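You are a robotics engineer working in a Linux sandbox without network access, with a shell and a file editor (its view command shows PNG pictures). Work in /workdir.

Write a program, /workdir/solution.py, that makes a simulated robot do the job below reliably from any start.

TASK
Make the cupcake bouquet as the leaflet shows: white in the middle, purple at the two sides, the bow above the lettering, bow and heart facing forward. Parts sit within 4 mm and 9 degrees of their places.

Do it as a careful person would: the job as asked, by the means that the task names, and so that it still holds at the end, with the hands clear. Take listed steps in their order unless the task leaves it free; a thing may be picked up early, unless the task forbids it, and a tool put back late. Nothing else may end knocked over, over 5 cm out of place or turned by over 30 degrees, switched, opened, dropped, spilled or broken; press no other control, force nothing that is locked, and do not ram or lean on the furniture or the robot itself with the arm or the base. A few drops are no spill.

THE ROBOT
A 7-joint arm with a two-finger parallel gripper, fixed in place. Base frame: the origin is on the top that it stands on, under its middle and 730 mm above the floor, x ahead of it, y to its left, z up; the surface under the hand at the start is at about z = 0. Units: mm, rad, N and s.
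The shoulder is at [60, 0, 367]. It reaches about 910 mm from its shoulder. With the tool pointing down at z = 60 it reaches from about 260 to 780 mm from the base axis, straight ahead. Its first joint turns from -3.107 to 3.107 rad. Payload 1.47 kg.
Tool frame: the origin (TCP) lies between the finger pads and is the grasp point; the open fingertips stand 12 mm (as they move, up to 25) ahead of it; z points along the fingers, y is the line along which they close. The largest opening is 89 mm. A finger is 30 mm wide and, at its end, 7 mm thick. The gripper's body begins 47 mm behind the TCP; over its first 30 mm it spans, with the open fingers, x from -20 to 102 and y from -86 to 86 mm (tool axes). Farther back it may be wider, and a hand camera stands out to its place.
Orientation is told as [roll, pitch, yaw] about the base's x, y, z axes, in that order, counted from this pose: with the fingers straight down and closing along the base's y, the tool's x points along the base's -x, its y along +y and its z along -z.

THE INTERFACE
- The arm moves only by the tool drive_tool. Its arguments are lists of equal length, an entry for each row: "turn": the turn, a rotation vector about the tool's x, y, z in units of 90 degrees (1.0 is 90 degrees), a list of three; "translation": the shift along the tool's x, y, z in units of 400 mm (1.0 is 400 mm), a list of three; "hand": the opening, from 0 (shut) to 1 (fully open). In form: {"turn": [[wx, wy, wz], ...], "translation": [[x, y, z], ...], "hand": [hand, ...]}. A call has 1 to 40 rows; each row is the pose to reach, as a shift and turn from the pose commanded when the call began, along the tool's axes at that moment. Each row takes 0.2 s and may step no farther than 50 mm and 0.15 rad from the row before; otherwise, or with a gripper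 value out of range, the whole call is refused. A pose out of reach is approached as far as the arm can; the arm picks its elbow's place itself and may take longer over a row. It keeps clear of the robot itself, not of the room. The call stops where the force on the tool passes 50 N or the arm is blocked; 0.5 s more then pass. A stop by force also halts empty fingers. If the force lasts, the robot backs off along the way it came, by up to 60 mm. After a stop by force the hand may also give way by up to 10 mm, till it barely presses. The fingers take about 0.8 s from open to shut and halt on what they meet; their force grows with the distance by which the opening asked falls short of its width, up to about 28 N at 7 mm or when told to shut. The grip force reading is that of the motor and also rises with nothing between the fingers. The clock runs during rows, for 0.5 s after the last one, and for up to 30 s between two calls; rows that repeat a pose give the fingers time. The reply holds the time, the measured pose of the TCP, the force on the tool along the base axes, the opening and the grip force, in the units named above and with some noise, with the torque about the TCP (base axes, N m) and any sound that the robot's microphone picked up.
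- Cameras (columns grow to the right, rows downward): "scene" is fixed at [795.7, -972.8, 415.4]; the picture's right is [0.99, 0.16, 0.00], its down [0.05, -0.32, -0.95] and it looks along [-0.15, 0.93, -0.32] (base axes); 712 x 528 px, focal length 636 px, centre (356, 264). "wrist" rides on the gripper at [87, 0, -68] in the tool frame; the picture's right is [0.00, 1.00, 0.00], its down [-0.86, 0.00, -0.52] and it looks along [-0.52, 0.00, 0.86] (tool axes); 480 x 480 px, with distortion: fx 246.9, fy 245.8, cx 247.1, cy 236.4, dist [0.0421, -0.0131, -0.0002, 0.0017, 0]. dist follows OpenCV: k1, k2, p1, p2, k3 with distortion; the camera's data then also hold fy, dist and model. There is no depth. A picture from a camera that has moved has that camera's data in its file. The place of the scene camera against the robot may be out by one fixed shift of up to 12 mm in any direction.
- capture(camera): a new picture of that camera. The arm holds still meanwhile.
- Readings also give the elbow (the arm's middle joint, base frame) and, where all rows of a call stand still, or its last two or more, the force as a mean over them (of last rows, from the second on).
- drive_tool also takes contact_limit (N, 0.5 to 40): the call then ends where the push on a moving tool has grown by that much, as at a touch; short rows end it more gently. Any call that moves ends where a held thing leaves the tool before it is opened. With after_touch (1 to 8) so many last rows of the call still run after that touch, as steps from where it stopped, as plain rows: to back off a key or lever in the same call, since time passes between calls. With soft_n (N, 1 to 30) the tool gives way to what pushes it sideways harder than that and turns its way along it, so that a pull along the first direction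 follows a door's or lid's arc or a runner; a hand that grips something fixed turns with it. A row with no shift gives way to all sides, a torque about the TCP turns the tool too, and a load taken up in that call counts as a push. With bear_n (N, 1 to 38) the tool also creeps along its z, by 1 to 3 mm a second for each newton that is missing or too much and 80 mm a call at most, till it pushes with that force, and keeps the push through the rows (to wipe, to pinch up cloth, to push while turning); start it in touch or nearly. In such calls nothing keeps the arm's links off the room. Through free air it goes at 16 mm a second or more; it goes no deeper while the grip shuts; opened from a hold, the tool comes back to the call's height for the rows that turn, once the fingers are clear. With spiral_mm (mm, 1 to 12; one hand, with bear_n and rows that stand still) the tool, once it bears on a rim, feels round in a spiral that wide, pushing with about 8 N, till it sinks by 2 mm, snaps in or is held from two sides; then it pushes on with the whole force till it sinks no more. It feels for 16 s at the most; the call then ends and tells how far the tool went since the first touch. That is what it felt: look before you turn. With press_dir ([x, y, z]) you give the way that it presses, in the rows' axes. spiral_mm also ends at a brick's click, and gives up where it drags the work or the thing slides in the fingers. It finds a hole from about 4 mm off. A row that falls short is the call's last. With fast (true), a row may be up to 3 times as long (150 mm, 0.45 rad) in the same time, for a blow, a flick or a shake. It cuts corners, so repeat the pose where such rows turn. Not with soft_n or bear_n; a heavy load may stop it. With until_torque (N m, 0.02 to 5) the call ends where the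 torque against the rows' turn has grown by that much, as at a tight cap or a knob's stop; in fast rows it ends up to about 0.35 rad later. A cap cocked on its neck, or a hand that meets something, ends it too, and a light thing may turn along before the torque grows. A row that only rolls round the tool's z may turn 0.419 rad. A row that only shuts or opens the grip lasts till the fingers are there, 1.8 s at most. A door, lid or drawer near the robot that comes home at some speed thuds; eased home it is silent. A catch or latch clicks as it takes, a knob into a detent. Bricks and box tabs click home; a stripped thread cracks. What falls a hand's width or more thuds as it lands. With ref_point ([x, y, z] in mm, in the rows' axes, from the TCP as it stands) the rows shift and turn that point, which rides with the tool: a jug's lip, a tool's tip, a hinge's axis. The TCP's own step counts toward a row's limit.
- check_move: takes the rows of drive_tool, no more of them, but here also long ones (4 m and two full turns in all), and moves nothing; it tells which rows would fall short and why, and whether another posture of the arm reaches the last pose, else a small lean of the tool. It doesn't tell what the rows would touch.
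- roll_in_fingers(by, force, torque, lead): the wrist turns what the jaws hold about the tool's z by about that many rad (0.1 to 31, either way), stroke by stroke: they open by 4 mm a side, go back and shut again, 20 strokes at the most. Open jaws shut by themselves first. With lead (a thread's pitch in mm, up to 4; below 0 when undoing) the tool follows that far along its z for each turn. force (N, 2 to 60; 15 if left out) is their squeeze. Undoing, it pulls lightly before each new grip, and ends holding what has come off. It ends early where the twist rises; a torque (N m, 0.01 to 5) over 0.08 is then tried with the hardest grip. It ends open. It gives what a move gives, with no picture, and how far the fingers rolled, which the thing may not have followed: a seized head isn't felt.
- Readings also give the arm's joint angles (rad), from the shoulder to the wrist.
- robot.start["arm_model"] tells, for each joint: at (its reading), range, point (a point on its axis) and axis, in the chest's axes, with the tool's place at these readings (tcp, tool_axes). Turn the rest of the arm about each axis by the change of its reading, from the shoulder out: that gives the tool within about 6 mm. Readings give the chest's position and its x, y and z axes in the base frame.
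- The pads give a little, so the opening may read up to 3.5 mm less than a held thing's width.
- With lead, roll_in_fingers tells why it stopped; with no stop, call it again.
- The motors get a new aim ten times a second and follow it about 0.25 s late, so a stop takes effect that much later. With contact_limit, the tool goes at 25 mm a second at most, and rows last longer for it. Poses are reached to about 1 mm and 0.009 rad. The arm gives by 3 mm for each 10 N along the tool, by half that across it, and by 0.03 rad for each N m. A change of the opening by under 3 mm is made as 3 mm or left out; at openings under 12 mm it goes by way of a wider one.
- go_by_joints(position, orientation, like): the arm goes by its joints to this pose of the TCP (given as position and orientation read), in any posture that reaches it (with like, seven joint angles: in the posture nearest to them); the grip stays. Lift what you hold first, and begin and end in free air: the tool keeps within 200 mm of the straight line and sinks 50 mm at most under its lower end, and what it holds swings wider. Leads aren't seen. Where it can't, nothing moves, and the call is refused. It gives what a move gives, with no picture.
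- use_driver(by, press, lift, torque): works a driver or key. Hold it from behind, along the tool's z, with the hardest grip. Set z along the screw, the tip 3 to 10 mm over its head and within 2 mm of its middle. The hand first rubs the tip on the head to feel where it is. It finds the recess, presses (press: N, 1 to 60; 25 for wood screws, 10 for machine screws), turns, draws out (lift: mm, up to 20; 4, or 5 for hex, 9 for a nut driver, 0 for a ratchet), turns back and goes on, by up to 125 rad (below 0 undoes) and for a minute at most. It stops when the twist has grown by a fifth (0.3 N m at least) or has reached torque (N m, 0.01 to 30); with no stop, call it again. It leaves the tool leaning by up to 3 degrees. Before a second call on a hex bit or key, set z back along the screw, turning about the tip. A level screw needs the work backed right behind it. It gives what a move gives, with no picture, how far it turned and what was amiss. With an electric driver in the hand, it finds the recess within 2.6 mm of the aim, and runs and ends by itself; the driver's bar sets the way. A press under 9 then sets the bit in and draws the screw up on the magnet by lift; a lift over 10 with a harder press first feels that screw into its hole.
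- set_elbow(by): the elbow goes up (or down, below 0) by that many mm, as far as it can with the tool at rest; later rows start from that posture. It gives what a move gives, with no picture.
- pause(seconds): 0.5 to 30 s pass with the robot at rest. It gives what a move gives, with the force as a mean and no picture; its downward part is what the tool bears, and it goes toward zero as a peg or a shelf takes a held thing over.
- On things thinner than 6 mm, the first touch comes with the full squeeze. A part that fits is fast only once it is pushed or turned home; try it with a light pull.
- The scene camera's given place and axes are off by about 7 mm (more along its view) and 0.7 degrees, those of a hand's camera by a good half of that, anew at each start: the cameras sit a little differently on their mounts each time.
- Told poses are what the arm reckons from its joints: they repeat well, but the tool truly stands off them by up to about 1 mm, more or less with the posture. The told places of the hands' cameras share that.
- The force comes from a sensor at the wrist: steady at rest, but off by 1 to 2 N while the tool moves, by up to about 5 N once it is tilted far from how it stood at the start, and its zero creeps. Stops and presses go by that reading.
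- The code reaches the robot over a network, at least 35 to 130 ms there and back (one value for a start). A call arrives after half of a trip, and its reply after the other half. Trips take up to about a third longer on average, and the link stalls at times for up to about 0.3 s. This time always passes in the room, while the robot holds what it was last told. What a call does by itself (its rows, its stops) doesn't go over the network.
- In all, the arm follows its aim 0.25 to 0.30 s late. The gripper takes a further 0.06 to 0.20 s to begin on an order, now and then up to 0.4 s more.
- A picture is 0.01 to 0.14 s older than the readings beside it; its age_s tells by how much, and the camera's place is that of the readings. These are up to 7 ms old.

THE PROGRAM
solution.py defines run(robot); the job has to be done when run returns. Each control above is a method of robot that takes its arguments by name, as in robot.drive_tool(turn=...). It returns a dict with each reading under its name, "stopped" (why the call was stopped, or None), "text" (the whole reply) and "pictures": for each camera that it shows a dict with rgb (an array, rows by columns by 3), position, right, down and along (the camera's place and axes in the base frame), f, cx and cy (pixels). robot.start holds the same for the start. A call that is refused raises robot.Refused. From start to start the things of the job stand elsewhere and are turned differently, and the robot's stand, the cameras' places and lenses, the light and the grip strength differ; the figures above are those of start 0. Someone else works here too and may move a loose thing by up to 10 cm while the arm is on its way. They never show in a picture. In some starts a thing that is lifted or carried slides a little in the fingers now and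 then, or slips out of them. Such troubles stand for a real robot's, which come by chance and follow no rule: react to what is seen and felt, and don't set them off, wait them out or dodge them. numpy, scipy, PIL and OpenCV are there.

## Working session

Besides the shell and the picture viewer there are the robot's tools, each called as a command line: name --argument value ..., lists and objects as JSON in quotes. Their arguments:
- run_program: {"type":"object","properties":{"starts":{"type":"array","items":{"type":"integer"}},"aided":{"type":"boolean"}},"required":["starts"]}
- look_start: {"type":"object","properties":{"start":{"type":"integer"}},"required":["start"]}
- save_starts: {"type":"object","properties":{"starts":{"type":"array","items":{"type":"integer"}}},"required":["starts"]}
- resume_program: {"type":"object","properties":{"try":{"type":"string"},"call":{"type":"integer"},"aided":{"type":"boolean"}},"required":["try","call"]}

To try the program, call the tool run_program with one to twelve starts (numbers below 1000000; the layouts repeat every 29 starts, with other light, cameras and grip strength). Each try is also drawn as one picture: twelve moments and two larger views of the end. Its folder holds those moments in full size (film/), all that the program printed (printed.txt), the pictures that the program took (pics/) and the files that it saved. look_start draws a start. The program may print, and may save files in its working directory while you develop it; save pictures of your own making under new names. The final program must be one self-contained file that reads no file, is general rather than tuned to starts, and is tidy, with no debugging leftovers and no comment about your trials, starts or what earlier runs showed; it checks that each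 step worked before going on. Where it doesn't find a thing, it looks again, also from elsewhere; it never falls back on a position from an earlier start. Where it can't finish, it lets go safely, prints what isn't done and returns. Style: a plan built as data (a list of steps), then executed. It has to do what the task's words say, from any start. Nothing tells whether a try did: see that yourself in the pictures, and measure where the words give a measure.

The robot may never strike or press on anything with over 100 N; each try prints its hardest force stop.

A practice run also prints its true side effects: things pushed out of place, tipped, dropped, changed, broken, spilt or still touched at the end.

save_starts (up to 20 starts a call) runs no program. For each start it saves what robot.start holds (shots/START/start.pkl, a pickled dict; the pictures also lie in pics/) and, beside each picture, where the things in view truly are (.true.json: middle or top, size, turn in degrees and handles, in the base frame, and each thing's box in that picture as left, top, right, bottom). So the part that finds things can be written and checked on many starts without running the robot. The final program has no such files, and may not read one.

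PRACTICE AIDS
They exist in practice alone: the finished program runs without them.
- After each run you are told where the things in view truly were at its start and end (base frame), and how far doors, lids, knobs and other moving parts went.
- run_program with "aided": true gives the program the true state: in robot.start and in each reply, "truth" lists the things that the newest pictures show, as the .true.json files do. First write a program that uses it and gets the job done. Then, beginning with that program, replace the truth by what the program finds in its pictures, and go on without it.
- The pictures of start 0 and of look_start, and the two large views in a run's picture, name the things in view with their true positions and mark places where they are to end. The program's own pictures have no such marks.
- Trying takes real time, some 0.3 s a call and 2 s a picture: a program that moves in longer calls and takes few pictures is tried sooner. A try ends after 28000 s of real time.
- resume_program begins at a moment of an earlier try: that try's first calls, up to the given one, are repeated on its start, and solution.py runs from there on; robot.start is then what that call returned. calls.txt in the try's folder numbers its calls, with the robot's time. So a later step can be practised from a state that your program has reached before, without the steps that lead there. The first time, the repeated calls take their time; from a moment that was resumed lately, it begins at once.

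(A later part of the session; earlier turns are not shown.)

```bash
cd /workdir && cat src/40_vision.py src/50_search.py
```

```text
# ---------------------------------------------------------------- pictures

COLOURS = {  # hue and its spread in degrees, then the saturations from which it counts at all and in full
    'green': (138, 30, 0.12, 0.3), 'olive': (90, 22, 0.18, 0.3), 'leaf': (120, 45, 0.14, 0.26),
    'pink': (335, 20, 0.12, 0.3), 'red': (357, 13, 0.4, 0.58), 'purple': (272, 27, 0.12, 0.28),
    'wood': (35, 15, 0.28, 0.45), 'golden': (44, 24, 0.25, 0.62)}


def likeness(rgb, colour):
    """How well white-balanced pixels match a named colour, from 0 to 1."""
    pixels = np.ascontiguousarray(rgb, np.float32).reshape(1, -1, 3)
    hue, saturation, value = cv2.cvtColor(pixels, cv2.COLOR_RGB2HSV)[0].T.reshape((3,) + rgb.shape[:-1])
    if colour == 'white':
        return np.clip((0.33 - saturation) / 0.12, 0, 1) * np.clip((value - 55) / 30, 0, 1)
    if colour == 'black':
        return np.clip((0.4 - saturation) / 0.12, 0, 1) * np.clip((130 - value) / 70, 0, 1)
    centre, spread, low, high = COLOURS[colour]
    off = np.abs((hue - centre + 180) % 360 - 180)
    return (np.clip((spread - off) / 10 + 0.5, 0, 1) * np.clip((saturation - low) / (high - low), 0, 1)
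            * np.clip(saturation * value / 5 - 1, 0, 1))


def camera_pose(picture):
    axes = np.c_[picture['right'], picture['down'], picture['along']]
    return pose(picture['position'], Rotation.from_matrix(axes).as_matrix())


class Lens:
    """What holds for all pictures of the wrist camera: its mount, its colour cast and its errors."""

    def __init__(self, picture, mount):
        self.mount = mount
        self.focal = np.array([picture['f'], picture['fy']])
        self.centre = np.array([picture['cx'], picture['cy']])
        self.distortion = picture['dist']
        self.error = np.r_[np.zeros(6), -0.003, -0.5, -0.5]  # shift, turn, focal length, centre
        self.doubt = np.diag([3, 3, 4, 0.007, 0.007, 0.007, 0.003, 0.7, 0.7])
        pixels = cv2.blur(picture['rgb'].astype(np.float32), (5, 5))[:280].reshape(-1, 3) + 1
        tints = (pixels / pixels.mean(1, keepdims=True))[(pixels.max(1) < 250) & (pixels.min(1) > 0.7 * pixels.max(1))]
        shared = [(np.abs(tints[::20] - tint).max(1) < 0.02).sum() for tint in tints[::500]]
        self.cast = np.median(tints[np.abs(tints - tints[::500][np.argmax(shared)]).max(1) < 0.04], 0)  # the grey table

    def project(self, camera, points, error=None):
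        """Pixels of points, far off the picture for those that are out of sight."""
        error = self.error if error is None else error
        axes = camera[:3, :3] @ cv2.Rodrigues(error[3:6])[0]
        local = (points - apply(camera, error[:3])) @ axes
        depth = np.maximum(local[..., 2], np.hypot(local[..., 0], local[..., 1]) / 8 + 1e-6)
        x, y = local[..., 0] / depth, local[..., 1] / depth
        k1, k2, p1, p2, k3 = self.distortion
        r = np.minimum(x * x + y * y, 2.2)
        gain = 1 + r * (k1 + r * (k2 + r * k3))
        bent = np.stack([x * gain + 2 * p1 * x * y + p2 * (r + 2 * x * x),
                         y * gain + 2 * p2 * x * y + p1 * (r + 2 * y * y)], -1)
        return bent * self.focal * (1 + error[6]) + self.centre + error[7:9]


def gripper_shapes(opening):
    """Convex pieces, in tool axes, of what the wrist camera sees of the gripper."""
    half, tip = opening / 2, fingertip(opening)
    end = block((-15, 15), (half, half + 8), [tip])
    root = block((-15, 15), (half, half + 12), [tip - 40])
    joint = block((-16, 16), (half, half + 24), (tip - 38, tip - 62))
    knuckle = block((-16, 16), (half + 20, half + 46), (tip - 72, tip - 95))
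    side = [np.r_[end, root], np.r_[joint, knuckle], np.r_[joint, block((-16, 16), (8, 30), [-50])]]
    return side + [points * (1, -1, 1) for points in side] + [block((-24, 26), (-75, 75), (-46, -68))]


def paint(canvas, pixels, value):
    cv2.fillConvexPoly(canvas, cv2.convexHull(np.round(pixels * 16).astype(np.int32)), value, shift=4)


def sample(image, pixels, smooth=True):
    grid = pixels.astype(np.float32).reshape(len(pixels), -1, 2)
    found = cv2.remap(image, grid, None, cv2.INTER_LINEAR if smooth else cv2.INTER_NEAREST)
    return found.reshape(pixels.shape[:-1] + image.shape[2:])


class View:
    """One picture of the wrist camera; given the opening, the gripper is masked out."""

    def __init__(self, picture, lens, opening=None):
        self.lens, self.camera = lens, camera_pose(picture)
        self.eye = self.camera[:3, 3]
        self.tool = self.camera @ inv(lens.mount)
        self.rgb = cv2.GaussianBlur(picture['rgb'].astype(np.float32), (0, 0), 0.6) / lens.cast
        free = np.ones(self.rgb.shape[:2], np.uint8)
        for points in gripper_shapes(opening) if opening is not None else ():
            paint(free, self.project(apply(self.tool, points)), 0)
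        self.free = cv2.erode(free, np.ones((3, 3)), borderValue=0)

    def project(self, points, error=None):
        return self.lens.project(self.camera, points, error)

    def shows(self, point):
        return bool(sample(self.free, self.project(point[None]), smooth=False)[0])

    def without(self, things):
        """The same view with these things masked out."""
        view = copy.copy(self)
        view.free = self.free.copy()
        for thing in things:
            if unit(thing.middle - self.eye) @ self.camera[:3, 2] > 0.3:
                for part in thing.kind.parts:
                    paint(view.free, self.project(apply(thing.pose, part.points)), 0)
        view.free = cv2.erode(view.free, np.ones((5, 5)))
        return view

    def layers(self, thing, others):
        """Which part each pixel shows: 0 if unknown, 1 for the background, 2 + i for part i of the thing."""
        sight = thing.middle - self.eye
        stack = []
        for other in [thing] + others:
            line = other.middle - self.eye
            if angle_between(sight, line) > 1.3 * (thing.kind.radius / norm(sight) + other.kind.radius / norm(line)):
                continue
            rank = 0
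            for i, part in enumerate(other.kind.parts):
                centre = apply(other.pose, part.centre)
                if part.facing is None:
                    rank = centre[2] - 0.3 * norm(centre - self.eye) + part.layer
                elif unit(self.eye - centre) @ other.pose[:3, :3] @ part.facing < 0.1 + 2.5 / part.radius:
                    continue
                stack.append((rank, 2 + i if other is thing else 0, apply(other.pose, part.points)))
        canvas, begun = np.ones_like(self.free), False
        for _, label, points in sorted(stack, key=lambda entry: entry[0]):
            begun = begun or label > 0
            if begun:
                paint(canvas, self.project(points), label)
        return canvas * self.free


# ---------------------------------------------------------------- fitting shapes to pictures

Edges = namedtuple('Edges', 'view points normals pixels found')


def outline(view, thing, part):
    """Points along a part's outline, in the thing's frame, with their outward directions in the picture."""
    pixels = view.project(apply(thing.pose, part.points))
    ring = cv2.convexHull(pixels.astype(np.float32), returnPoints=False)[:, 0]
    after = np.roll(ring, -1)
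    sides = pixels[after] - pixels[ring]
    ends = np.r_[0, np.cumsum(norm(sides, axis=1) + 1e-9)]
    count = int(np.clip(ends[-1] / 3, 14, 70))
    side, share = np.divmod(np.interp((np.arange(count) + 0.5) / count * ends[-1], ends, np.arange(len(ends))), 1)
    side, share = side.astype(int), share[:, None]
    points = part.points[ring[side]] * (1 - share) + part.points[after[side]] * share
    return points, unit(sides[side, ::-1] * (1, -1))


def edge_strength(profiles, colour):
    """How much each place on colour profiles, running outward in half pixels, looks like a part's edge."""
    slope = profiles[:, 5:-3] - profiles[:, 3:-5]
    if colour == 'hollow':
        return np.maximum(slope[..., 1], 0) * likeness(profiles[:, 6:-2], 'green') * 2
    match, contrast = likeness(profiles, colour), norm(slope, axis=2)
    if colour in COLOURS:
        tint = np.cos(COLOURS[colour][0] * DEG - around(3))
        contrast = np.maximum(0.3 * contrast - slope @ tint, 0.2 * contrast)
    return contrast * np.maximum(match[:, :-8] - match[:, 8:] * (0.85 if colour == 'white' else 1), 0)


def find_edges(view, thing, others, reach):
    """Seeks the visible outline of a thing up to `reach` mm from where its pose puts it."""
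    canvas = view.layers(thing, others)
    colours = np.array(['unknown', 'background'] + [str(part.colour) for part in thing.kind.parts])
    span = max(2.0, reach * view.lens.focal[0] / norm(thing.middle - view.eye))
    steps = np.arange(-round(2 * span) - 4, round(2 * span) + 5) / 2
    rows = [(np.zeros((0, 3)), np.zeros((0, 2)), np.zeros((0, 2)), np.zeros(0, bool))]
    for i, part in enumerate(thing.kind.parts):
        if not part.traced:
            continue
        points, normals = outline(view, thing, part)
        pixels = view.project(apply(thing.pose, points))
        inside, outside = (sample(canvas, pixels + normals * s, smooth=False) for s in (-1.0, 2.5))
        own = (inside == 2 + i) | ((inside == 3 + i) & (colours[inside] == 'hollow'))
        seen = own & (outside > 0) & (colours[outside] != part.colour) & (colours[outside] != 'hollow')
        if part.colour == 'hollow':
            seen &= outside > 1  # a rim thinner than this is not resolved
        if not seen.any():
            continue
        points, normals, pixels = points[seen], normals[seen], pixels[seen]
        strength = edge_strength(sample(view.rgb, pixels[:, None] + normals[:, None] * steps[:, None]), part.colour)
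        before, peak, after = strength[:, :-2], strength[:, 1:-1], strength[:, 2:]
        worth = np.sqrt(peak) * (peak >= before) * (peak >= after) * (peak > 1.5) / (1 + (steps[5:-5] / span) ** 2)
        best = np.arange(len(points)), worth.argmax(1)
        offset = steps[5:-5][best[1]] + (after - before)[best] / np.maximum(4 * (2 * peak - before - after)[best], 1e-3)
        found = worth[best] > 0
        rows.append((points, normals, pixels + normals * (offset * found)[:, None], found))
    return Edges(view, *(np.concatenate(column) for column in zip(*rows)))


def misses(edges, at, error=None):
    """How many pixels the edges that were found lie off the outline of a thing at the given pose."""
    return np.concatenate([((e.view.project(apply(at, e.points), error) - e.pixels) * e.normals).sum(1)[e.found]
                           for e in edges] + [np.zeros(0)])


def fit(thing, views, others, spread, reach, frame=None, calibrate=False):
    """The thing, moved so that its outlines lie on the edges in the views.

    `spread` tells how far it may be off, as a shift and a turn in its own axes or those of `frame`.
    With `calibrate`, the errors of the lens are estimated along with it.
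    """
    if not views:
        return thing
    lens = views[0].lens
    pivot = pose(thing.kind.middle, np.eye(3) if frame is None else (inv(thing.pose) @ frame)[:3, :3])
    state, error = np.zeros(15 if calibrate else 6), lens.error
    certainty = np.eye(len(state))

    def placed(x):
        return thing.pose @ pivot @ twist(x[:6] * spread) @ inv(pivot)

    def residuals(x):
        return misses(edges, placed(x), error + lens.doubt @ x[6:] if calibrate else None)

    for _ in range(14):
        edges = [find_edges(view, Thing(thing.kind, placed(state)), others, reach) for view in views]
        miss = residuals(state)
        if len(miss) < 8:
            break
        slopes = np.stack([(residuals(state + 0.01 * step) - miss) * 100 for step in np.eye(len(state))], 1)
        change, left = np.zeros(len(state)), miss
        for _ in range(5):
            noise = max(0.4, 0.15 * reach, 1.5 * np.median(np.abs(left)))
            weighted = slopes.T / (4 * (noise ** 2 + left ** 2))
            certainty = weighted @ slopes + np.eye(len(state))
            change = -np.linalg.solve(certainty, weighted @ miss + state)
            left = miss + slopes @ change
        state = state + change
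        if calibrate:
            lens.error = error + lens.doubt @ state[6:]
        moved = np.abs(left - miss).mean()
        if moved < 0.05 and reach < 2:
            break
        reach *= 0.85 if moved > 1 else 0.5
    if calibrate:
        lens.doubt = lens.doubt @ np.linalg.cholesky(inv(certainty)[6:, 6:])
    return Thing(thing.kind, placed(state))


def coverage(thing, views, others):
    """From 0 to 1, how well a thing's visible surface shows each of its colours, and that surface in mm2."""
    matched, area = Counter(), Counter()
    for view in views:
        pixel = (norm(thing.middle - view.eye) / view.lens.focal[0]) ** 2
        canvas = view.layers(thing, others)
        inner = np.flatnonzero(cv2.erode(canvas, np.ones((3, 3))) > 1)
        labels, pixels = canvas.ravel()[inner], view.rgb.reshape(-1, 3)[inner]
        for label in np.unique(labels):
            colour = thing.kind.parts[label - 2].colour
            if colour:
                colour = colour.replace('hollow', 'green')
                match = likeness(pixels[labels == label], colour)
                matched[colour] += match.sum() * pixel
                area[colour] += len(match) * pixel
    if not area:
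        return 0, 0
    shares = [(matched[colour] + 1) / (area[colour] + 5) for colour in area]
    return np.exp(np.average(np.log(shares), weights=np.sqrt(list(area.values())))), sum(area.values())


def support(thing, views, others):
    """The share of a thing's visible outline that lies on edges in the views."""
    hits = sought = 0
    for view in views:
        edges = find_edges(view, thing, others, 2)
        tolerance = 0.8 * max(1, view.lens.focal[0] / norm(thing.middle - view.eye))
        hits += np.exp(-0.5 * (misses([edges], thing.pose) / tolerance) ** 2).sum()
        sought += len(edges.found)
    return hits / (sought + 3)


def evidence(thing, views, others):
    """From 0 to 1, how well the views bear out that the thing is there."""
    return support(thing, views, others) * coverage(thing, views, others)[0]


def lens_from_fingers(pictures, mount):
    """A lens corrected so that the fully open fingers show where they really are."""
    trials = []
    for picture in pictures:
        lens = Lens(pictures[0], mount)
        view = View(picture, lens)
        fingers = fit(Thing(FINGERS, view.tool), [view], [], (0.2, 0.2, 0.3, 0.003, 0.003, 0.003), 12, calibrate=True)
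        trials.append((support(fingers, [view], []), lens))
    return max(trials, key=lambda trial: trial[0])[1]


# ---------------------------------------------------------------- finding things on the table

CELL = 5.0
GRID = np.stack(np.meshgrid(np.arange(-500, 1060, CELL), np.arange(-1060, 860, CELL)), -1)

DRAWINGS = [(-132, 187, 1), (5, 192, 0.7), (138, 190, 0.6), (-134, 48, 0.35), (3, 57, 1), (138, 72, 1)]  # x, y, darkness
Pattern = namedtuple('Pattern', 'colour size places')
PATTERNS = {  # the patches of colour by which each kind shows up from above
    POT: [Pattern('leaf', 150, [(0, 0, 85)])],
    LEAFLET: [Pattern('leaf', 70, [apply(SHEET, (x, y, 0)) for x, y, darkness in DRAWINGS if darkness > 0.65])],
    RACK: [Pattern('wood', 110, [(x, y, 8) for x in (-135, -45, 45, 135) for y in (-35, 35)])],
    HEART: [Pattern('red', 35, [(0, 0, z)]) for z in (128, 10)],
    BOW: [Pattern('pink', 35, [(0, 0, z)]) for z in (88, 10)],
    PINK: [Pattern('pink', 50, [(0, 0, 36)])],
    PURPLE: [Pattern('purple', 50, [(0, 0, 36)])],
    WHITE: [Pattern('golden', 60, [(0, 0, 12)]), Pattern('white', 50, [(0, 0, 42)])],
    CUP: [Pattern('green', 50, [(0, 0, 28)])]}

RESTS = {  # the ways a part may stand or lie, the usual ones first: tilt in degrees, height of its middle
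    CUP: [(0, 33), (45, 27), (90, 27), (135, 25), (180, 9)],
    HEART: [(0, 128), (90, 8)],
    BOW: [(0, 86), (90, 8)],
    **{kind: [(0, 30), (104, 24), (150, 21)] for kind in CUPCAKES}}

LOOSE = np.array([8, 8, 8, 0.25, 0.25, 0.25])
UPRIGHT = np.array([3, 3, 2, 0.004, 0.004, 0.05])
FLAT = np.array([15, 15, 0.5, 0.002, 0.002, 0.2])
SURE, LIKELY, FAINT = 0.6, 0.35, 0.24  # scores of evidence


def consensus(views, colour, height):
    """For each cell of the grid, the share of the views that show the colour at this height."""
    coarse = cv2.resize(GRID, None, fx=0.25, fy=0.25, interpolation=cv2.INTER_AREA)
    points = np.dstack([coarse, np.full(coarse.shape[:2], height)])
    total, count = np.zeros((2,) + GRID.shape[:2], np.float32)
    for view in views:
        pixels = cv2.resize(view.project(points), GRID.shape[1::-1])
        seen = sample(view.free, pixels, smooth=False) > 0
        if seen.any():
            total[seen] += likeness(sample(view.rgb, pixels)[seen], colour)
            count += seen
    return total / np.maximum(count, 2)


def candidates(kind, views, known, count, floor=0):
    """Poses where the views hint at a thing of this kind, on the table or on a higher floor; the strongest first."""
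    for colour, size, places in PATTERNS[kind]:
        under = POT if floor else None if colour == 'golden' else RACK
        rest = [view.without([thing for thing in known if thing.kind is not under]) for view in views]
        disc = cv2.getStructuringElement(cv2.MORPH_ELLIPSE, (2 * round(size / CELL) + 1,) * 2)
        patches = {}
        for z in {round(place[2], -1) for place in places}:
            smooth = cv2.GaussianBlur(consensus(rest, colour, floor + z), (0, 0), size / CELL / 4)
            patches[z] = cv2.morphologyEx(smooth, cv2.MORPH_TOPHAT, disc)
        best, yaws = np.zeros((2,) + GRID.shape[:2], np.float32)
        for yaw in around(72 if len(places) > 1 else 1):
            shifts = -np.round(np.array(places) @ about(2, yaw).T / CELL).astype(int)
            score = np.mean([np.roll(patches[round(p[2], -1)], s[:2], (1, 0)) for p, s in zip(places, shifts)], 0)
            yaws[score > best] = yaw
            best = np.maximum(best, score)
        peaks = (best == cv2.dilate(best, np.ones((7, 7)))) & (best > 0.02) & (norm(GRID - SHOULDER[:2], axis=2) < 1000)
        for i in np.argsort(-best[peaks])[:count]:
            yield pose(np.r_[GRID[peaks][i], 0], about(2, yaws[peaks][i]))


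def best_fit(starts, views, others, spread, reach, frame=None):
    fits = [fit(start, views, others, spread, reach, frame) for start in starts]
    return max(((thing, evidence(thing, views, others)) for thing in fits), key=lambda pair: pair[1])


def lowest(thing):
    return min(apply(thing.pose, part.points)[:, 2].min() for part in thing.kind.parts)


def resting(kind, middle, yaw, tilt):
    return Thing(kind, pose(middle, about(2, yaw) @ about(0, tilt * DEG)) @ pose(-kind.middle))


def settle(kind, place, views, others, floor=0):
    """The way a part stands or lies near a place that suits the views best, with its score."""
    best = None, 0
    for tilt, height in RESTS[kind]:
        middle = np.r_[place[:2], floor + height]
        seeing = sorted((view for view in views if view.shows(middle)), key=lambda view: norm(view.eye - middle))[:4]
        if kind in PICKS:
            starts = [resting(kind, middle, yaw, tilt) for yaw in around(16)[:16 if tilt else 8]]
        elif tilt % 180:
            starts = [resting(kind, middle, yaw, tilt) for yaw in around(8)]
        else:
            starts = [resting(kind, middle + shift, 0, tilt) for shift in [0, *lathe((10, 0), sides=6)]]
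        colours = np.array([coverage(start, seeing, others)[0] for start in starts])
        for i in np.argsort(-colours)[:4]:
            if colours[i] > 0.25 and best[1] < SURE + (0.15 if tilt else 0):
                thing = fit(starts[i], seeing, others, LOOSE, 10)
                odd = np.interp(angle_between(thing.axis, Z) / DEG, (10, 30, 80, 130), (0, 0.03, 0.03, 0.15))
                score = evidence(thing, seeing, others) - odd
                if -6 < lowest(thing) - floor < 30 and score > best[1]:
                    best = thing, score
        if best[1] > SURE:
            break
    return best


def orient_pot(pot, views, others):
    """Fits a pot of unknown yaw. Its round sockets repeat every 60 degrees, so all six turns are compared."""
    pot, _ = best_fit([Thing(pot.kind, pot.pose @ turn(2, yaw)) for yaw in around(24)[:4]], views, others, FLAT, 12)
    turned = [Thing(pot.kind, pot.pose @ turn(2, yaw)) for yaw in around(6)]
    return best_fit([max(turned, key=lambda thing: evidence(thing, views, others))], views, others, FLAT, 4)


def leaflet_misfit(at, views):
    """How the darkness over the sheet differs from that of its drawings: from 0 for a match to 1 for none."""
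    x, y = np.meshgrid(np.arange(-200, 201, 8.0), np.arange(8, 260, 8.0))
    drawn = sum(darkness * (np.hypot((x - cx) / 45, (y - cy) / 40) < 1) for cx, cy, darkness in DRAWINGS)
    points = apply(at @ SHEET, np.dstack([x, y, 0 * x]))
    agreement, weight = 0, 0.3
    for view in views:
        pixels = view.project(points)
        seen = sample(view.free, pixels, smooth=False) > 0
        if seen.mean() > 0.3 and unit(view.eye - points.mean((0, 1))) @ (at @ SHEET)[:3, 2] > 0.2:
            share = seen.mean() - 0.3
            agreement += share * np.corrcoef(drawn[seen], -sample(view.rgb, pixels).min(2)[seen] + 1e-3 * x[seen])[0, 1]
            weight += share
    return 1 - agreement / weight


def find_leaflet(views, known):
    def placed(at, x):
        return at @ pose((x[0], x[1], 0), about(2, x[2] / 200))

    best = None, 0.65
    for at in candidates(LEAFLET, views, known, 6):
        result = minimize(lambda x: leaflet_misfit(placed(at, x), views), np.zeros(3), method='Nelder-Mead',
                          options=dict(initial_simplex=np.r_[np.eye(3) * 25, np.zeros((1, 3))] - 6, xatol=1, fatol=0.01))
        if result.fun < best[1]:
            best = Thing(LEAFLET, placed(at, result.x)), result.fun
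    return best[0]


def find_fixture(kind, views, known, shape=None):
    """The pot or the rack, or None."""
    best = None, FAINT if kind is POT else LIKELY
    for at in candidates(kind, views, known, 3):
        start = Thing(shape or kind, at)
        seeing = [view for view in views if view.shows(start.middle)]
        if seeing:
            found = orient_pot(start, seeing, known) if kind is POT else best_fit([start], seeing, known, FLAT, 40)
            best = max(best, found, key=lambda pair: pair[1])
        if best[1] > SURE:
            break
    return best[0]


def find_parts(kind, count, views, known):
    """Up to `count` loose parts of a kind."""
    sure, likely = [], []
    for at in candidates(kind, views, known, count + 5) if count else ():
        if len(sure) < count and all(norm((at[:3, 3] - thing.middle)[:2]) > 25 for thing in sure):
            thing, score = settle(kind, at[:3, 3], views, known + sure)
            if score > LIKELY and all(norm(thing.middle - other.middle) > 25 for other in sure):
                sure.append(thing) if score > SURE else likely.append((score, thing))
    for _, thing in sorted(likely, key=lambda pair: -pair[0]):
        if len(sure) < count and all(norm(thing.middle - other.middle) > 25 for other in sure):
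            sure.append(thing)
    return sure
```

```bash
cd /workdir && cat src/55_plan.py src/60_arm.py src/70_grips.py
```

```text
# ---------------------------------------------------------------- the plan, in the leaflet's order

Step = namedtuple('Step', 'stage kind socket')

PLAN = [Step(1, CUP, name) for name in ROUND_SOCKETS] + [
    Step(2, PURPLE, 'left'),
    Step(2, PURPLE, 'right'),
    Step(2, PINK, 'back left'),
    Step(2, PINK, 'back right'),
    Step(2, PINK, 'front left'),
    Step(2, PINK, 'front right'),
    Step(2, WHITE, 'middle'),
    Step(3, HEART, 'back'),
    Step(3, BOW, 'front')]

FOOT_HEIGHT = {CUP: -20, HEART: -22, BOW: -22, WHITE: 3, PINK: 3, PURPLE: 3}  # over the socket's mouth
SEAT_DEPTH = {CUP: 20, HEART: 22, BOW: 22, WHITE: 13, PINK: 13, PURPLE: 13}  # how far a part goes in
NUDGES = {CUP: [(0, 0), (2.5, 0), (0, 2.5), (-2.5, 0), (0, -2.5)],  # where to aim, one try after the other
          **{kind: [(0, 0), (1, 0), (0, 1), (-1, 0), (0, -1)] for kind in CUPCAKES},
          **{kind: [(0, 0), (3, 0), (-3, 0), (0, 2), (0, -2), (6, 0), (-6, 0)] for kind in PICKS}}
SAG = {BOW: turn(0, 1.7 * DEG), **{kind: pose((0, -2.2, 0.5), about(0, 1.5 * DEG)) for kind in CUPCAKES}}


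def seat(step):
    """Where a step's part belongs, in the pot's frame."""
    return SOCKETS[step.socket] @ pose(FOOT_HEIGHT[step.kind] * Z)


def at_rest(step):
    """Where it comes to rest: in a leaning seat with some play, a part settles against the lower wall."""
    return seat(step) @ SAG[step.kind] if step.kind in SAG and step.socket != 'middle' else seat(step)


def in_place(thing, wanted):
    turned = apart(thing.pose, wanted.pose)[1] if thing.kind in PICKS else 0
    return (norm(thing.middle - wanted.middle) < 4 and angle_between(thing.axis, wanted.axis) < 9 * DEG
            and min(turned, math.pi - turned) < 9 * DEG)


# ---------------------------------------------------------------- what stands on the table

class Table:
    def __init__(self):
        self.pot = self.rack = self.leaflet = None
        self.loose = []
        self.done = []
        self.ground = []  # places where parts have stood, and so where there is table

    def seated(self, step):
        return Thing(as_seated(step.kind), self.pot.pose @ at_rest(step))

    def around_pot(self):
        return [thing for thing in [STAND, self.rack, self.leaflet] + self.loose if thing]

    def things(self, but=None):
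        """Everything known, but for one thing or one step's part."""
        seated = [self.seated(step) for step in self.done if step != but and self.pot]
        return [thing for thing in self.around_pot() + [self.pot] + seated if thing and thing is not but]

    def bouquet(self):
        """The pot and all that has been put on it, as one shape."""
        parts = [part.moved(at_rest(step)) for step in self.done for part in as_seated(step.kind).parts]
        return Kind('bouquet', POT.parts + parts, POT.middle[2])

    def missing(self, held=None):
        wanted = Counter(step.kind for step in PLAN if step not in self.done)
        wanted.update(kind for kind, thing in ((POT, self.pot), (RACK, self.rack), (LEAFLET, self.leaflet)) if not thing)
        return wanted - Counter([thing.kind for thing in self.loose] + [held])

    @staticmethod
    def gone(thing, views, others):
        """Whether the views plainly show that a thing is no longer where it was."""
        colour, area = coverage(thing, [view for view in views if view.shows(thing.middle)], others)
        return area > 300 and colour < 0.45

    def update(self, views, held=None):
        """Takes in what a set of views from above shows, and seeks what is missing."""
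        self.update_pot(views)
        for thing in [thing for thing in self.loose + [self.rack] if thing]:
            seeing = [view for view in views if view.shows(thing.middle)]
            others = self.things(but=thing)
            if len(seeing) > 1 and evidence(thing, seeing, others) < 0.25 or self.gone(thing, views, others):
                self.forget(thing)
        for kind in (CUP, LEAFLET, PURPLE, PINK, HEART, BOW, RACK, WHITE):
            if kind is LEAFLET:
                self.leaflet = find_leaflet(views, self.things(but=self.leaflet)) or self.leaflet
            elif kind is RACK:
                self.rack = self.rack or find_fixture(RACK, views, self.things())
            else:
                self.loose += find_parts(kind, self.missing(held)[kind], views, self.things())
        for kind in self.missing(held) if self.pot and self.ground else ():
            self.search_pot(kind, [view for view in views if view.shows(self.pot.middle)])
        self.ground = self.ground or [thing.middle[:2] for thing in self.loose]
        picks = [thing.middle for thing in self.loose if thing.kind in PICKS]
        if self.rack and picks and apply(inv(self.rack.pose), picks)[:, 0].min() > 50:
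            self.rack.pose = self.rack.pose @ turn(2, math.pi)  # the picks stand at the rack's -x end

    def pot_stands_at(self, at, views):
        """Whether the views show the pot, and on the whole what has been put on it, at this pose."""
        seated = [Thing(step.kind, at @ at_rest(step)) for step in self.done]
        bare = evidence(Thing(POT, at), views, self.around_pot() + seated)
        return bare + evidence(Thing(self.bouquet(), at), views, self.around_pot()) > 2 * FAINT

    def update_pot(self, views):
        if self.pot:
            seeing = [view for view in views if view.shows(self.pot.middle)]
            if not seeing or self.pot_stands_at(self.pot.pose, seeing):
                return
        found = find_fixture(POT, views, self.around_pot(), self.bouquet())
        if found:
            self.pot = Thing(POT, found.pose)

    def search_pot(self, kind, views):
        """Seeks a part that has come down on the pot; if that happens to be its place, the step is done."""
        stages = {step.stage for step in PLAN if step.kind is kind}
        vacant = [step for step in PLAN if step not in self.done and step.stage in stages]
        if not vacant or len(views) < 2:
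            return
        known = self.things()
        found = [best_fit([self.seated(step._replace(kind=kind)) for step in vacant], views, known, LOOSE, 10)]
        found += [settle(kind, at[:3, 3], views, known, floor) for floor in (80, 115)
                  for at in candidates(kind, views, known, 3, floor) if norm((at - self.pot.pose)[:2, 3]) < 110]
        thing, score = max(found, key=lambda pair: pair[1])
        print('   on pot NOTE', kind.name, score, apply(inv(self.pot.pose), thing.middle), thing.axis, file=_LOG)
        if score > LIKELY:
            steps = [step for step in vacant if step.kind is kind and in_place(thing, self.seated(step))]
            self.done.append(steps[0]) if steps else self.loose.append(Thing(kind, thing.pose))

    def refine(self, things, views):
        for thing in filter(None, things):
            seeing = sorted((view for view in views if view.shows(thing.middle)), key=lambda view: norm(view.eye - thing.middle))
            thing.pose = fit(thing, seeing[:5], self.things(but=thing), FLAT if thing is self.rack else LOOSE / 3, 4).pose

    def free_spot(self):
        """A place on the table with room around it, within easy reach."""
        places = np.concatenate([np.linspace(a, b, 5) for a, b in itertools.product(self.ground, self.ground)])
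        room = np.min([norm(places - thing.middle[:2], axis=1) - thing.kind.radius
                       for thing in self.things() if thing is not STAND], 0)
        return places[np.argmax(np.minimum(room, 110) - np.abs(norm(places, axis=1) - 520) / 4)]

    def forget(self, thing):
        if thing is self.rack:
            self.rack = None
        else:
            self.loose.remove(thing)


# ---------------------------------------------------------------- moving the arm

RISES = 60, 130, 230  # heights over a pose from which the arm may come down to it


class Trouble(Exception):
    """Something went wrong in a way that another attempt may mend."""


class NoWay(Trouble):
    """The arm cannot get to a posture."""


class Lost(Trouble):
    """A thing is not where it was thought to be."""

    def __init__(self, kind, place):
        super().__init__(f'the {kind.name} is not where it was')
        self.kind, self.place = kind, place


def neutral(azimuth):
    """A high pose near the column, from which the whole table can be reached."""
    outward = about(2, azimuth) @ X
    return pose(SHOULDER * X + 420 * outward + 440 * Z, axes_along(-Z, outward))


def bearing(place):
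    return math.atan2(place[1], place[0] - SHOULDER[0])


def swing_path(a, b):
    """Postures evenly between two postures, and the places of the TCP in them."""
    path = np.linspace(a, b, 6 + int(np.abs(b - a).max() / 0.04))
    return path, forward(path)[0][:, :3, 3]


def swing_is_clear(a, b, hand, things):
    """Whether the arm can swing from one posture to another, with more room the farther from both."""
    path, track = swing_path(a, b)
    gaps = clearance(*robot_balls(path, hand), things)
    ends = [gaps[i] - 2 + 0.1 * np.maximum(norm(track - track[i], axis=1) - 60, 0) for i in (0, -1)]
    return bool((gaps >= np.minimum(np.minimum(*ends), 25)).all())


def legs(a, b):
    """The ends of the pieces of a swing that are each straight enough, and roll the arm little enough, for one call."""
    _, track = swing_path(a, b)
    line = np.linspace(track[0], track[-1], len(track))
    straight = norm(track - line, axis=1).max() < 160 and track[:, 2].min() > line[:, 2].min() - 35
    if straight and np.abs(b - a)[[2, 4]].max() < 0.75:
        return [b]
    return legs(a, (a + b) / 2) + legs((a + b) / 2, b)


def stopovers(posture, least_rise):
    """Postures by way of which the arm may leave or reach a posture; the last is the neutral one."""
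    tool = forward(posture)[0]
    away = about(2, bearing(tool[:3, 3])) @ X * np.clip((500 - norm(tool[:2, 3])) / 400, -0.6, 0.6)
    raised = [pose(way * rise) @ tool for rise in RISES if rise >= least_rise for way in (Z, Z + away)]
    high = postures([neutral(bearing(tool[:3, 3]))])[0]
    return [q for q in (*postures(raised, near=posture), np.r_[high[:4], posture[4:]], high) if np.isfinite(q[0])]


def route(start, goal, hand, things, least_rise):
    """The shortest clear way from one posture to another as a list of postures, or None."""
    nodes, sides = [start, goal], []
    for end, posture in enumerate((start, goal)):
        stops = stopovers(posture, least_rise)
        direct = [end] if not least_rise or forward(posture)[0][2, 3] > 350 else []
        sides.append(direct + list(range(len(nodes), len(nodes) + len(stops))))
        nodes += stops
    nodes.append((nodes[sides[0][-1]] + nodes[sides[1][-1]]) / 2)
    detours = [], [sides[0][-1]], [sides[1][-1]], [len(nodes) - 1], [sides[0][-1], sides[1][-1]]
    ways = {tuple(dict.fromkeys([0, a, *via, b, 1])) for a in sides[0] for via in detours for b in sides[1]}
    roomy = clearance(*robot_balls(np.array(nodes), hand), things) > 8
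    clear = functools.cache(lambda i, j: (j == 1 or roomy[j]) and swing_is_clear(nodes[i], nodes[j], hand, things))
    length = functools.cache(lambda i, j: 0.5 + norm(nodes[i] - nodes[j]))
    for way in sorted(ways, key=lambda way: sum(length(i, j) for i, j in itertools.pairwise(way))):
        if all(clear(i, j) for i, j in itertools.pairwise(way)):
            return [end for i, j in itertools.pairwise(way) for end in legs(nodes[i], nodes[j])]
    return None


class Arm:
    def __init__(self, robot):
        self.robot = robot
        self.asked = FULL_OPENING
        self.note(robot.start)

    def note(self, reply, aim=None):
        """Takes in the readings. `aim` is the pose last commanded, from which the next rows count."""
        self.tool = pose(reply['position'], Rotation.from_euler('xyz', reply['orientation']).as_matrix() @ DOWN_AXES)
        self.joints = np.array(reply['joint angles'])
        self.opening, self.grip_force = reply['opening'], reply['grip_force']
        self.stopped = reply.get('stopped')
        self.aim = self.tool if aim is None or self.stopped or apart(aim, self.tool)[0] > 4 else aim

    def drive(self, rows, opening, **options):
        self.asked = opening
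        reply = self.robot.drive_tool(turn=(rows[:, 3:] / (math.pi / 2)).tolist(), translation=(rows[:, :3] / 400).tolist(),
                                      hand=[float(opening) / FULL_OPENING] * len(rows), **options)
        self.note(reply, None if 'soft_n' in options else self.aim @ twist(rows[-1]))

    def grip(self, opening):
        self.drive(np.zeros((1, 6)), opening)

    def await_steady_grip(self):
        """Waits until the fingers, which may chatter on a soft part, have come to rest."""
        readings = []
        for _ in range(20):
            readings.append((self.opening, self.grip_force))
            if len(readings) > 2 and (np.ptp(readings[-3:], axis=0) < (0.6, 1.5)).all():
                return
            self.note(self.robot.pause(seconds=0.6), self.aim)

    def slide(self, goal, pace=20.0, **options):
        """Goes straight towards a pose, `pace` mm a row, and tells how far from it the tool ended."""
        step = untwist(inv(self.aim) @ goal)
        count = int(np.clip(math.ceil(max(norm(step[:3]) / pace, norm(step[3:]) / 0.08)), 1, 40))
        self.drive(step * np.arange(1, count + 1)[:, None] / count, self.asked, **options)
        distance, angle = apart(self.tool, goal)
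        return max(distance, 60 * angle)

    def bear(self, direction, **forces):
        """Presses in a direction for three seconds, giving way to the sides."""
        self.drive(np.zeros((15, 6)), self.asked, press_dir=(direction @ self.tool[:3, :3]).tolist(), **forces)

    def swing(self, posture):
        """Goes by the joints and tells whether it arrived.

        If that is refused, it feels its way straight there or, if the tool has to turn, goes in two halves.
        """
        goal = forward(posture)[0]
        orientation = Rotation.from_matrix(goal[:3, :3] @ DOWN_AXES).as_euler('xyz')
        try:
            self.note(self.robot.go_by_joints(position=goal[:3, 3].tolist(), orientation=orientation.tolist(),
                                              like=posture.tolist()), goal)
        except self.robot.Refused:
            distance, angle = apart(self.tool, goal)
            if angle > 15 * DEG:
                return self.swing((self.joints + posture) / 2) and self.swing(posture)
            if distance > 1.2 * RISES[-1] or angle > 3 * DEG:
                raise
            self.slide(goal, pace=5, contact_limit=5)
        return apart(self.tool, goal)[0] < 5

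    def travel(self, goal, hand, things):
        """Takes a clear way to a posture, and tells whether the arm arrived or was stopped on the way."""
        for least_rise in (0, *RISES):
            way = route(self.joints, goal, hand, things, least_rise)
            if way:
                with contextlib.suppress(self.robot.Refused):
                    return all(self.swing(posture) for posture in way)
        raise NoWay('the arm has no clear way')


# ---------------------------------------------------------------- choosing grips

# A hold: the part's width between the pads, the turn of that line from the part's y, its height on the part,
# how far the fingertips may reach past it, and the openings to ask for, one after the other.
Hold = namedtuple('Hold', 'width turn height depths squeeze')
HOLDS = {CUP: [Hold(50, 0, 28.2, (6,), (52, 42))],
         HEART: [Hold(12, 0, 117, (13, 6), (15, 0)), Hold(50, math.pi / 2, 122, (10, 4), (53, 42))],
         BOW: [Hold(14, 0, 78, (12, 6), (17, 0)), Hold(55, math.pi / 2, 78, (10, 4), (58, 47))],
         **{kind: [Hold(48, 0, 29, (12, 8), (52, 43.3))] for kind in CUPCAKES}}
LEANS = np.arange(-90, 91, 15) * DEG
SET_DOWN = {CUP: (0, 50, 90), HEART: (90,), BOW: (90,), **{kind: (0, 104) for kind in CUPCAKES}}  # tilts in degrees
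HOVER, LIFT = 70.0, 50.0
RELEASE = 9.0  # how much wider than a part the fingers open to let it go

Grip = namedtuple('Grip', 'cost hold tool opening posture')  # `tool` is told in the part's frame


def symmetries(kind):
    return turn(2, around(2 if kind in PICKS else 24))


def on_pot(thing):
    return lowest(thing) > 50


def way_out(thing):
    """A part that stands in a socket is drawn out along its axis, any other straight up."""
    return thing.axis if on_pot(thing) and angle_between(thing.axis, Z) < 40 * DEG else Z


def lying_poses(kind, place, tilt):
    """Poses in which a part with this tilt just touches the table at a place."""
    things = [resting(kind, np.r_[place, 0], yaw, tilt) for yaw in around(8 if tilt else 1)]
    return np.array([pose(-lowest(thing) * Z) @ thing.pose for thing in things])


def stroke_costs(tools, strokes, hand, things):
    """The cost of working at each tool pose, going there and away straight along the strokes.

    It is infinite where that cannot be done. Also gives the postures at the first stroke's far end.
    """
    costs, hovers = np.full(len(tools), np.inf), np.zeros((len(tools), 7))
    gap = clearance(hand[:, :3] @ tools[:, :3, :3].transpose(0, 2, 1) + tools[:, None, :3, 3], hand[:, 3], things)
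    left = np.flatnonzero(gap > 1.5)
    q = postures(tools[left])
    left, q = left[np.isfinite(q[:, 0])], q[np.isfinite(q[:, 0])]
    costs[left] = awkwardness(q)
    for stroke in strokes[::-1]:
        hovers[left] = postures((pose(stroke) @ tools)[left], near=q)
        smooth = np.abs(hovers[left] - q).max(1) < 0.8
        costs[left[~smooth]] = np.inf
        left, q = left[smooth], q[smooth]
        costs[left] += 0.5 * awkwardness(hovers[left])
        for share in (0, 0.15, 0.35, 0.65, 1):
            gap[left] = np.minimum(gap[left], clearance(*robot_balls(q + (hovers[left] - q) * share, hand), things))
    return np.where(gap > 1.2, costs + 15 / np.maximum(gap, 1), np.inf), hovers


def placings(kind, grips, width, targets, things):
    """For each grip, each target pose and each turn that leaves the part looking the same:
    the part's pose, the cost of putting it there and the posture from which to do so."""
    ends = (targets[:, None] @ symmetries(kind)).reshape(-1, 4, 4)
    outward = np.repeat([way_out(Thing(kind, target)) for target in targets], len(symmetries(kind)), 0)
    hand = np.r_[hand_balls(width + RELEASE), hand_balls(width - 5)]
    costs, hovers = stroke_costs((ends @ grips[:, None]).reshape(-1, 4, 4),
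                                 [np.tile(outward * HOVER, (len(grips), 1))], hand, things)
    return ends, costs.reshape(len(grips), -1), hovers.reshape(len(grips), -1, 7)


def useful_grips(kind, targets, things):
    """For each hold, the grips with which a part can be put at one of the targets, and at what cost."""
    for rank, hold in enumerate(HOLDS[kind]):
        depths, leans = (v.ravel() for v in np.meshgrid(hold.depths, LEANS))
        grips = (pose(hold.height * Z, about(2, hold.turn) @ DOWN_AXES) @ turn(1, leans)
                 @ pose((depths - fingertip(hold.width - 2))[:, None] * Z))
        costs = placings(kind, grips, hold.width, targets, things)[1].min(1)
        blind = leans < -20 * DEG  # the part hides its own foot from the camera
        costs += (leans / 0.6) ** 2 + 0.4 * (hold.depths[0] - depths) + 3 * rank + (6 if kind in PICKS else 1) * blind
        if np.isfinite(costs).any():
            yield hold, grips[np.isfinite(costs)], costs[np.isfinite(costs)]


def taking_costs(thing, grips, opening, eye, others):
    """The cost of taking a part with each grip, and the posture from which to go in."""
    tools, hand = thing.pose @ grips, hand_balls(opening)
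    back = -HOVER * tools[:, :3, 2]
    costs, hovers = stroke_costs(tools, [back, way_out(thing) * LIFT], hand, others)
    costs[clearance(hand[:, :3] @ tools[:, :3, :3].transpose(0, 2, 1) + tools[:, None, :3, 3], hand[:, 3], [thing]) < 1] = np.inf
    sights = tools[:, :3, :3] @ eye + tools[:, :3, 3] + back - thing.middle
    hidden = clearance(thing.middle + sights[:, None] * np.linspace(0.25, 1, 8)[:, None], 8, others) < 0
    return costs + 6 * hidden, hovers


def best_grip(thing, useful, eye, others, failed):
    """The best of the useful grips on a part, unlike the tool poses that have failed; or None."""
    best = None
    for hold, grips, later in useful:
        grips = (symmetries(thing.kind) @ grips[:, None]).reshape(-1, 4, 4)
        extra = np.repeat(later, len(symmetries(thing.kind)))
        for tool in failed:
            extra = extra + 8 * alike(thing.pose @ grips, tool)
        for spare, tight in ((16, 0), (8, 3)):
            if best is None or best.cost > extra.min() + tight + 1:
                costs, hovers = taking_costs(thing, grips, hold.width + spare, eye, others)
                costs += extra + tight
                i = costs.argmin()
                if costs[i] < (best.cost if best else np.inf):
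                    best = Grip(costs[i], hold, grips[i], hold.width + spare, hovers[i])
    return best


def alike(tools, tool):
    return (norm(tools[:, :3, 3] - tool[:3, 3], axis=1) < 25) & (norm(tools[:, :3, :3] - tool[:3, :3], axis=(1, 2)) < 0.5)
```

```bash
cd /workdir && cat dev/log.sh dev/show.sh dev/build.sh dev/mkz.sh; cat v/x_picks2.py; dev/log.sh 033_start20 begin 90 150
```

```text
#!/bin/sh
# compact log of one run from a pattern on
awk "/$2/{f=1} f" runs/$1/dev.txt | sed -e 's/the force on the tool changed by as much as was asked; the commanded pose now lies on the row.s line, as far along as the tool got/TOUCH/' -e 's/execute.attempt.//' | grep -v "measure_held.*-> V\|locate_seat.*-> T\|update \[\|approach.*-> \[\|take.*-> None\|attempt.*-> None\|^ *\[<pot" | cut -c1-${4:-170} | head -${3:-60}
#!/bin/sh
# anomalies of runs
for d in runs/$1*; do echo "== $d $(tail -1 $d/dev.txt)"; grep -E "RAISED|STOP|REFUSED|MISSING|Error|NOTE|find_missing.*\] \[|put_down" $d/dev.txt | grep -v "attempt.*RAISED" | sed -e 's/the force on the tool changed by as much as was asked; the commanded pose now lies on the row.s line, as far along as the tool got/TOUCH/' -e 's/execute.attempt.//' -e 's/^ *\[<pot.*MISSING/   MISSING/' | cut -c1-${2:-200} | head -${3:-25}; cat $d/printed.txt | head -5; done
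#!/bin/sh
cd /workdir
if [ "$1" = final ]; then cat src/*.py | grep -v 'file=_LOG' > solution.py; else cat src/*.py dev/wrap.py > solution.py; fi
python3 -m py_compile solution.py && rm -rf __pycache__; wc -l solution.py
#!/bin/sh
# dev build with an extra snippet appended before the wrapper
cd /workdir; cat src/*.py "$1" dev/wrap.py > solution.py; python -c "import ast;ast.parse(open('solution.py').read())"

_FULL=PLAN; PLAN=PLAN[-2:]
_m=Table.missing
def _missing(self,held=None):
    m=_m(self,held)
    if not self.ground: m.update(Counter({CUP:7,PINK:4,PURPLE:2,WHITE:1})-Counter(t.kind for t in self.loose))
    return m
Table.missing=_missing
_ins=Job.insert
def insert(self,step):
    keep=self.held.pose.copy(); self.gauge_pick(); self.held.pose=keep
    self.resists(self.arm.tool[:3,1])
    return _ins(self,step)
Job.insert=insert
c32 p15 begin [] -> None (19.0s)
   grip cost 4.4 w 12 open 28 lean -45 [-0.73  1.05  0.37  1.21  0.41  0.3  -0.96]
c35 p16 sight [<heart [ 835.6 -353.8  128. ] t0.0> [V]] -> 0.91 (0.1s)
c38 p17 sight [<heart [ 835.6 -353.6  127.9] t0.0> [V V]] -> 0.91 (0.1s)
   held 0.00 12.0 22.1 [0. 0. 0.] [-0.  0. -0.] 
c44 p18 gauge_pick [] -> None (0.0s)
   tug 8.661656276221688 False
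   held 0.00 12.0 21.7 [0. 0. 0.] [ 0. -0. -0.] 
   pot 0.82 [-0.45 -0.07  0.08  0.01 -0.01 -0.06]
   held 0.00 12.0 21.8 [0. 0. 0.] [-0.  0.  0.] 
   pot 0.83 [-0.29  0.15  0.06  0.01 -0.01 -0.15]
52 STOP insert/insert/slide stopped in row 3: TOUCH None [-0.2, 0.4, 0.0]
53 STOP insert/insert/lower_into/slide stopped in row 5: TOUCH None [0.2, 0.3, 0.3]
   held 0.00 12.0 21.3 [0. 0. 0.] [ 0.  0. -0.] 
56 STOP insert/insert/lower_into/slide stopped in row 5: TOUCH None [-0.3, 0.5, 1.1]
   held 0.00 12.0 22.3 [0. 0. 0.] [ 0. -0. -0.] 
58 STOP insert/insert/lower_into/resists/slide stopped in row 6: TOUCH None [0.1, 1.7, 0.6]
   tug 0.5959078990002187 True
c61 p22 insert [heart@back] -> True (0.2s)
   seat heart back 1 score 0.90 tilt 0.2 0.5 [-3.78 -0.2   0.79] 
c62 p23 check_seat [heart@back [V]] -> None (0.0s)
   grip cost 2.8 w 14 open 30 lean -30 [-0.58  0.91  0.08  1.35  0.44  0.47 -0.89]
c65 p24 sight [<bow [ 761.  -352.5   86. ] t0.0> [V]] -> 0.92 (0.1s)
c68 p25 sight [<bow [ 761.3 -353.    86. ] t0.0> [V V]] -> 0.85 (0.1s)
   held 0.00 14.0 21.1 [0. 0. 0.] [-0.  0. -0.] 
c74 p26 gauge_pick [] -> None (0.0s)
   tug 8.583024901444224 False
   held 0.00 14.0 22.2 [0. 0. 0.] [0. 0. 0.] 
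   pot 0.31 [0.4  0.27 0.01 0.01 0.   0.02]
   held 0.00 14.0 22.4 [0. 0. 0.] [0. 0. 0.] 
   pot 0.29 [ 0.23 -0.06 -0.15  0.01  0.    0.02]
   held 0.00 14.0 22.1 [0. 0. 0.] [ 0. -0.  0.] 
86 STOP insert/insert/lower_into/resists/slide stopped in row 5: TOUCH None [0.4, -0.2, 1.1]
   tug 0.3804440671621325 True
c89 p29 insert [bow@front] -> True (0.2s)
   seat bow front 1 score 0.91 tilt 2.0 2.0 [-0.59  0.01  1.44] 
c90 p30 check_seat [bow@front [V]] -> None (0.0s)
c97 p33 inspect_pot [] -> [V V V] (0.4s)
   seat heart back 3 score 0.60 tilt 2.4 3.3 [-4.47 -0.99 -0.56] NOTE
c103 p36 inspect_pot [] -> [V V V] (0.4s)
   seat heart back 3 score 0.60 tilt 2.5 3.2 [-4.96 -1.16 -0.69] NOTE
c103 p36 check_seat [heart@back [V V V]] RAISED Lost('the heart is not where it was')
c103 p36 review [] RAISED Lost('the heart is not where it was')
   on pot NOTE heart 0.7216837751960812 [  5.01  67.49 195.46] [-0.05  0.    1.  ]
c109 p39 find_missing [heart [ 389.84 -483.45  195.52]] -> None (5.1s)
   grip cost 0.8 w 12 open 28 lean -0 [-1.08  0.39  0.09  1.69  0.01  1.03 -0.89]
c112 p40 sight [<heart [ 385.5 -483.8  195.4] t0.0> [V]] -> 0.87 (0.1s)
c115 p41 sight [<heart [ 385.4 -483.6  195. ] t0.0> [V V]] -> 0.82 (0.1s)
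   held 0.00 12.0 21.9 [0. 0. 0.] [ 0. -0. -0.] 
   gauge [0.99 0.89] [ 3.91 -6.67]
c124 p43 gauge_pick [] -> None (0.1s)
   tug 8.209834508508827 False
   held 0.00 12.0 21.9 [0. 0. 0.] [ 0. -0.  0.] 
   pot 0.57 [ 0.45  0.95 -0.35 -0.01 -0.01  0.21]
   held 0.00 12.0 21.9 [0. 0. 0.] [ 0. -0.  0.] 
   pot 0.5 [ 0.15  0.61 -0.36 -0.    0.01  0.21]
131 STOP insert/insert/slide stopped in row 3: TOUCH None [0.0, -0.2, 0.7]
132 STOP insert/insert/lower_into/slide stopped in row 5: TOUCH None [-0.3, 0.1, 1.0]
   held 0.00 12.0 22.2 [0. 0. 0.] [-0. -0.  0.] 
135 STOP insert/insert/lower_into/slide stopped in row 5: TOUCH None [-0.2, 0.1, 1.0]
   held 0.00 12.0 21.7 [0. 0. 0.] [-0. -0.  0.] 
   held 0.00 12.0 21.9 [0. 0. 0.] [ 0. -0.  0.] 
   pot 0.49 [ 0.12  0.65 -0.25  0.    0.01  0.22]
140 STOP insert/insert/slide stopped in row 2: TOUCH None [-0.1, 0.0, 0.5]
141 STOP insert/insert/lower_into/slide stopped in row 5: TOUCH None [0.0, -0.2, 0.0]
   held 0.00 12.0 22.1 [0. 0. 0.] [-0.  0. -0.] 
144 STOP insert/insert/lower_into/slide stopped in row 5: TOUCH None [-0.4, 0.2, 1.2]
   held 0.00 12.0 22.6 [0. 0. 0.] [-0. -0. -0.] 
   held 0.00 12.0 21.7 [0. 0. 0.] [-0.  0. -0.] 
   pot 0.5 [ 0.14  0.54 -0.2  -0.01  0.02  0.3 ]
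150 STOP insert/insert/lower_into/slide stopped in row 15: TOUCH None [-0.3, 0.0, 0.6]
   held 0.00 12.0 22.0 [0. 0. 0.] [-0.  0. -0.] 
152 STOP insert/insert/lower_into/resists/slide stopped in row 5: TOUCH None [0.0, 1.3, 0.7]
   tug 1.2239757588962155 True
c155 p52 insert [heart@back] -> True (0.5s)
   seat heart back 1 score 0.84 tilt 0.8 1.0 [-4.55 -0.47 -1.21] NOTE
c163 p56 inspect_pot [] -> [V V V] (0.4s)
   seat heart back 3 score 0.63 tilt 2.7 2.8 [-5.13 -0.6  -0.66] NOTE
c163 p56 check_seat [heart@back [V]] RAISED Lost('the heart is not where it was')
c163 p56 attempt [heart@back] RAISED Lost('the heart is not where it was')
   on pot NOTE heart 0.6673835959383665 [  5.26  67.82 195.05] [-0.06 -0.    1.  ]
c169 p59 find_missing [heart [ 389.88 -483.38  195.59]] -> None (5.6s)
   grip cost 0.8 w 12 open 28 lean -0 [-0.94  0.39 -0.08  1.69  0.1   1.04 -0.96]
c172 p60 sight [<heart [ 385.7 -483.8  195.5] t0.0> [V]] -> 0.87 (0.1s)
c175 p61 sight [<heart [ 385.5 -483.6  195.1] t0.1> [V V]] -> 0.82 (0.1s)
   held 0.00 12.0 21.9 [0. 0. 0.] [-0.  0. -0.] 
   gauge [1.   0.89] [ 4.09 -0.16]
c184 p63 gauge_pick [] -> None (0.0s)
   tug 7.862489998494772 False
   held 0.00 12.0 22.1 [0. 0. 0.] [-0.  0. -0.] 
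```

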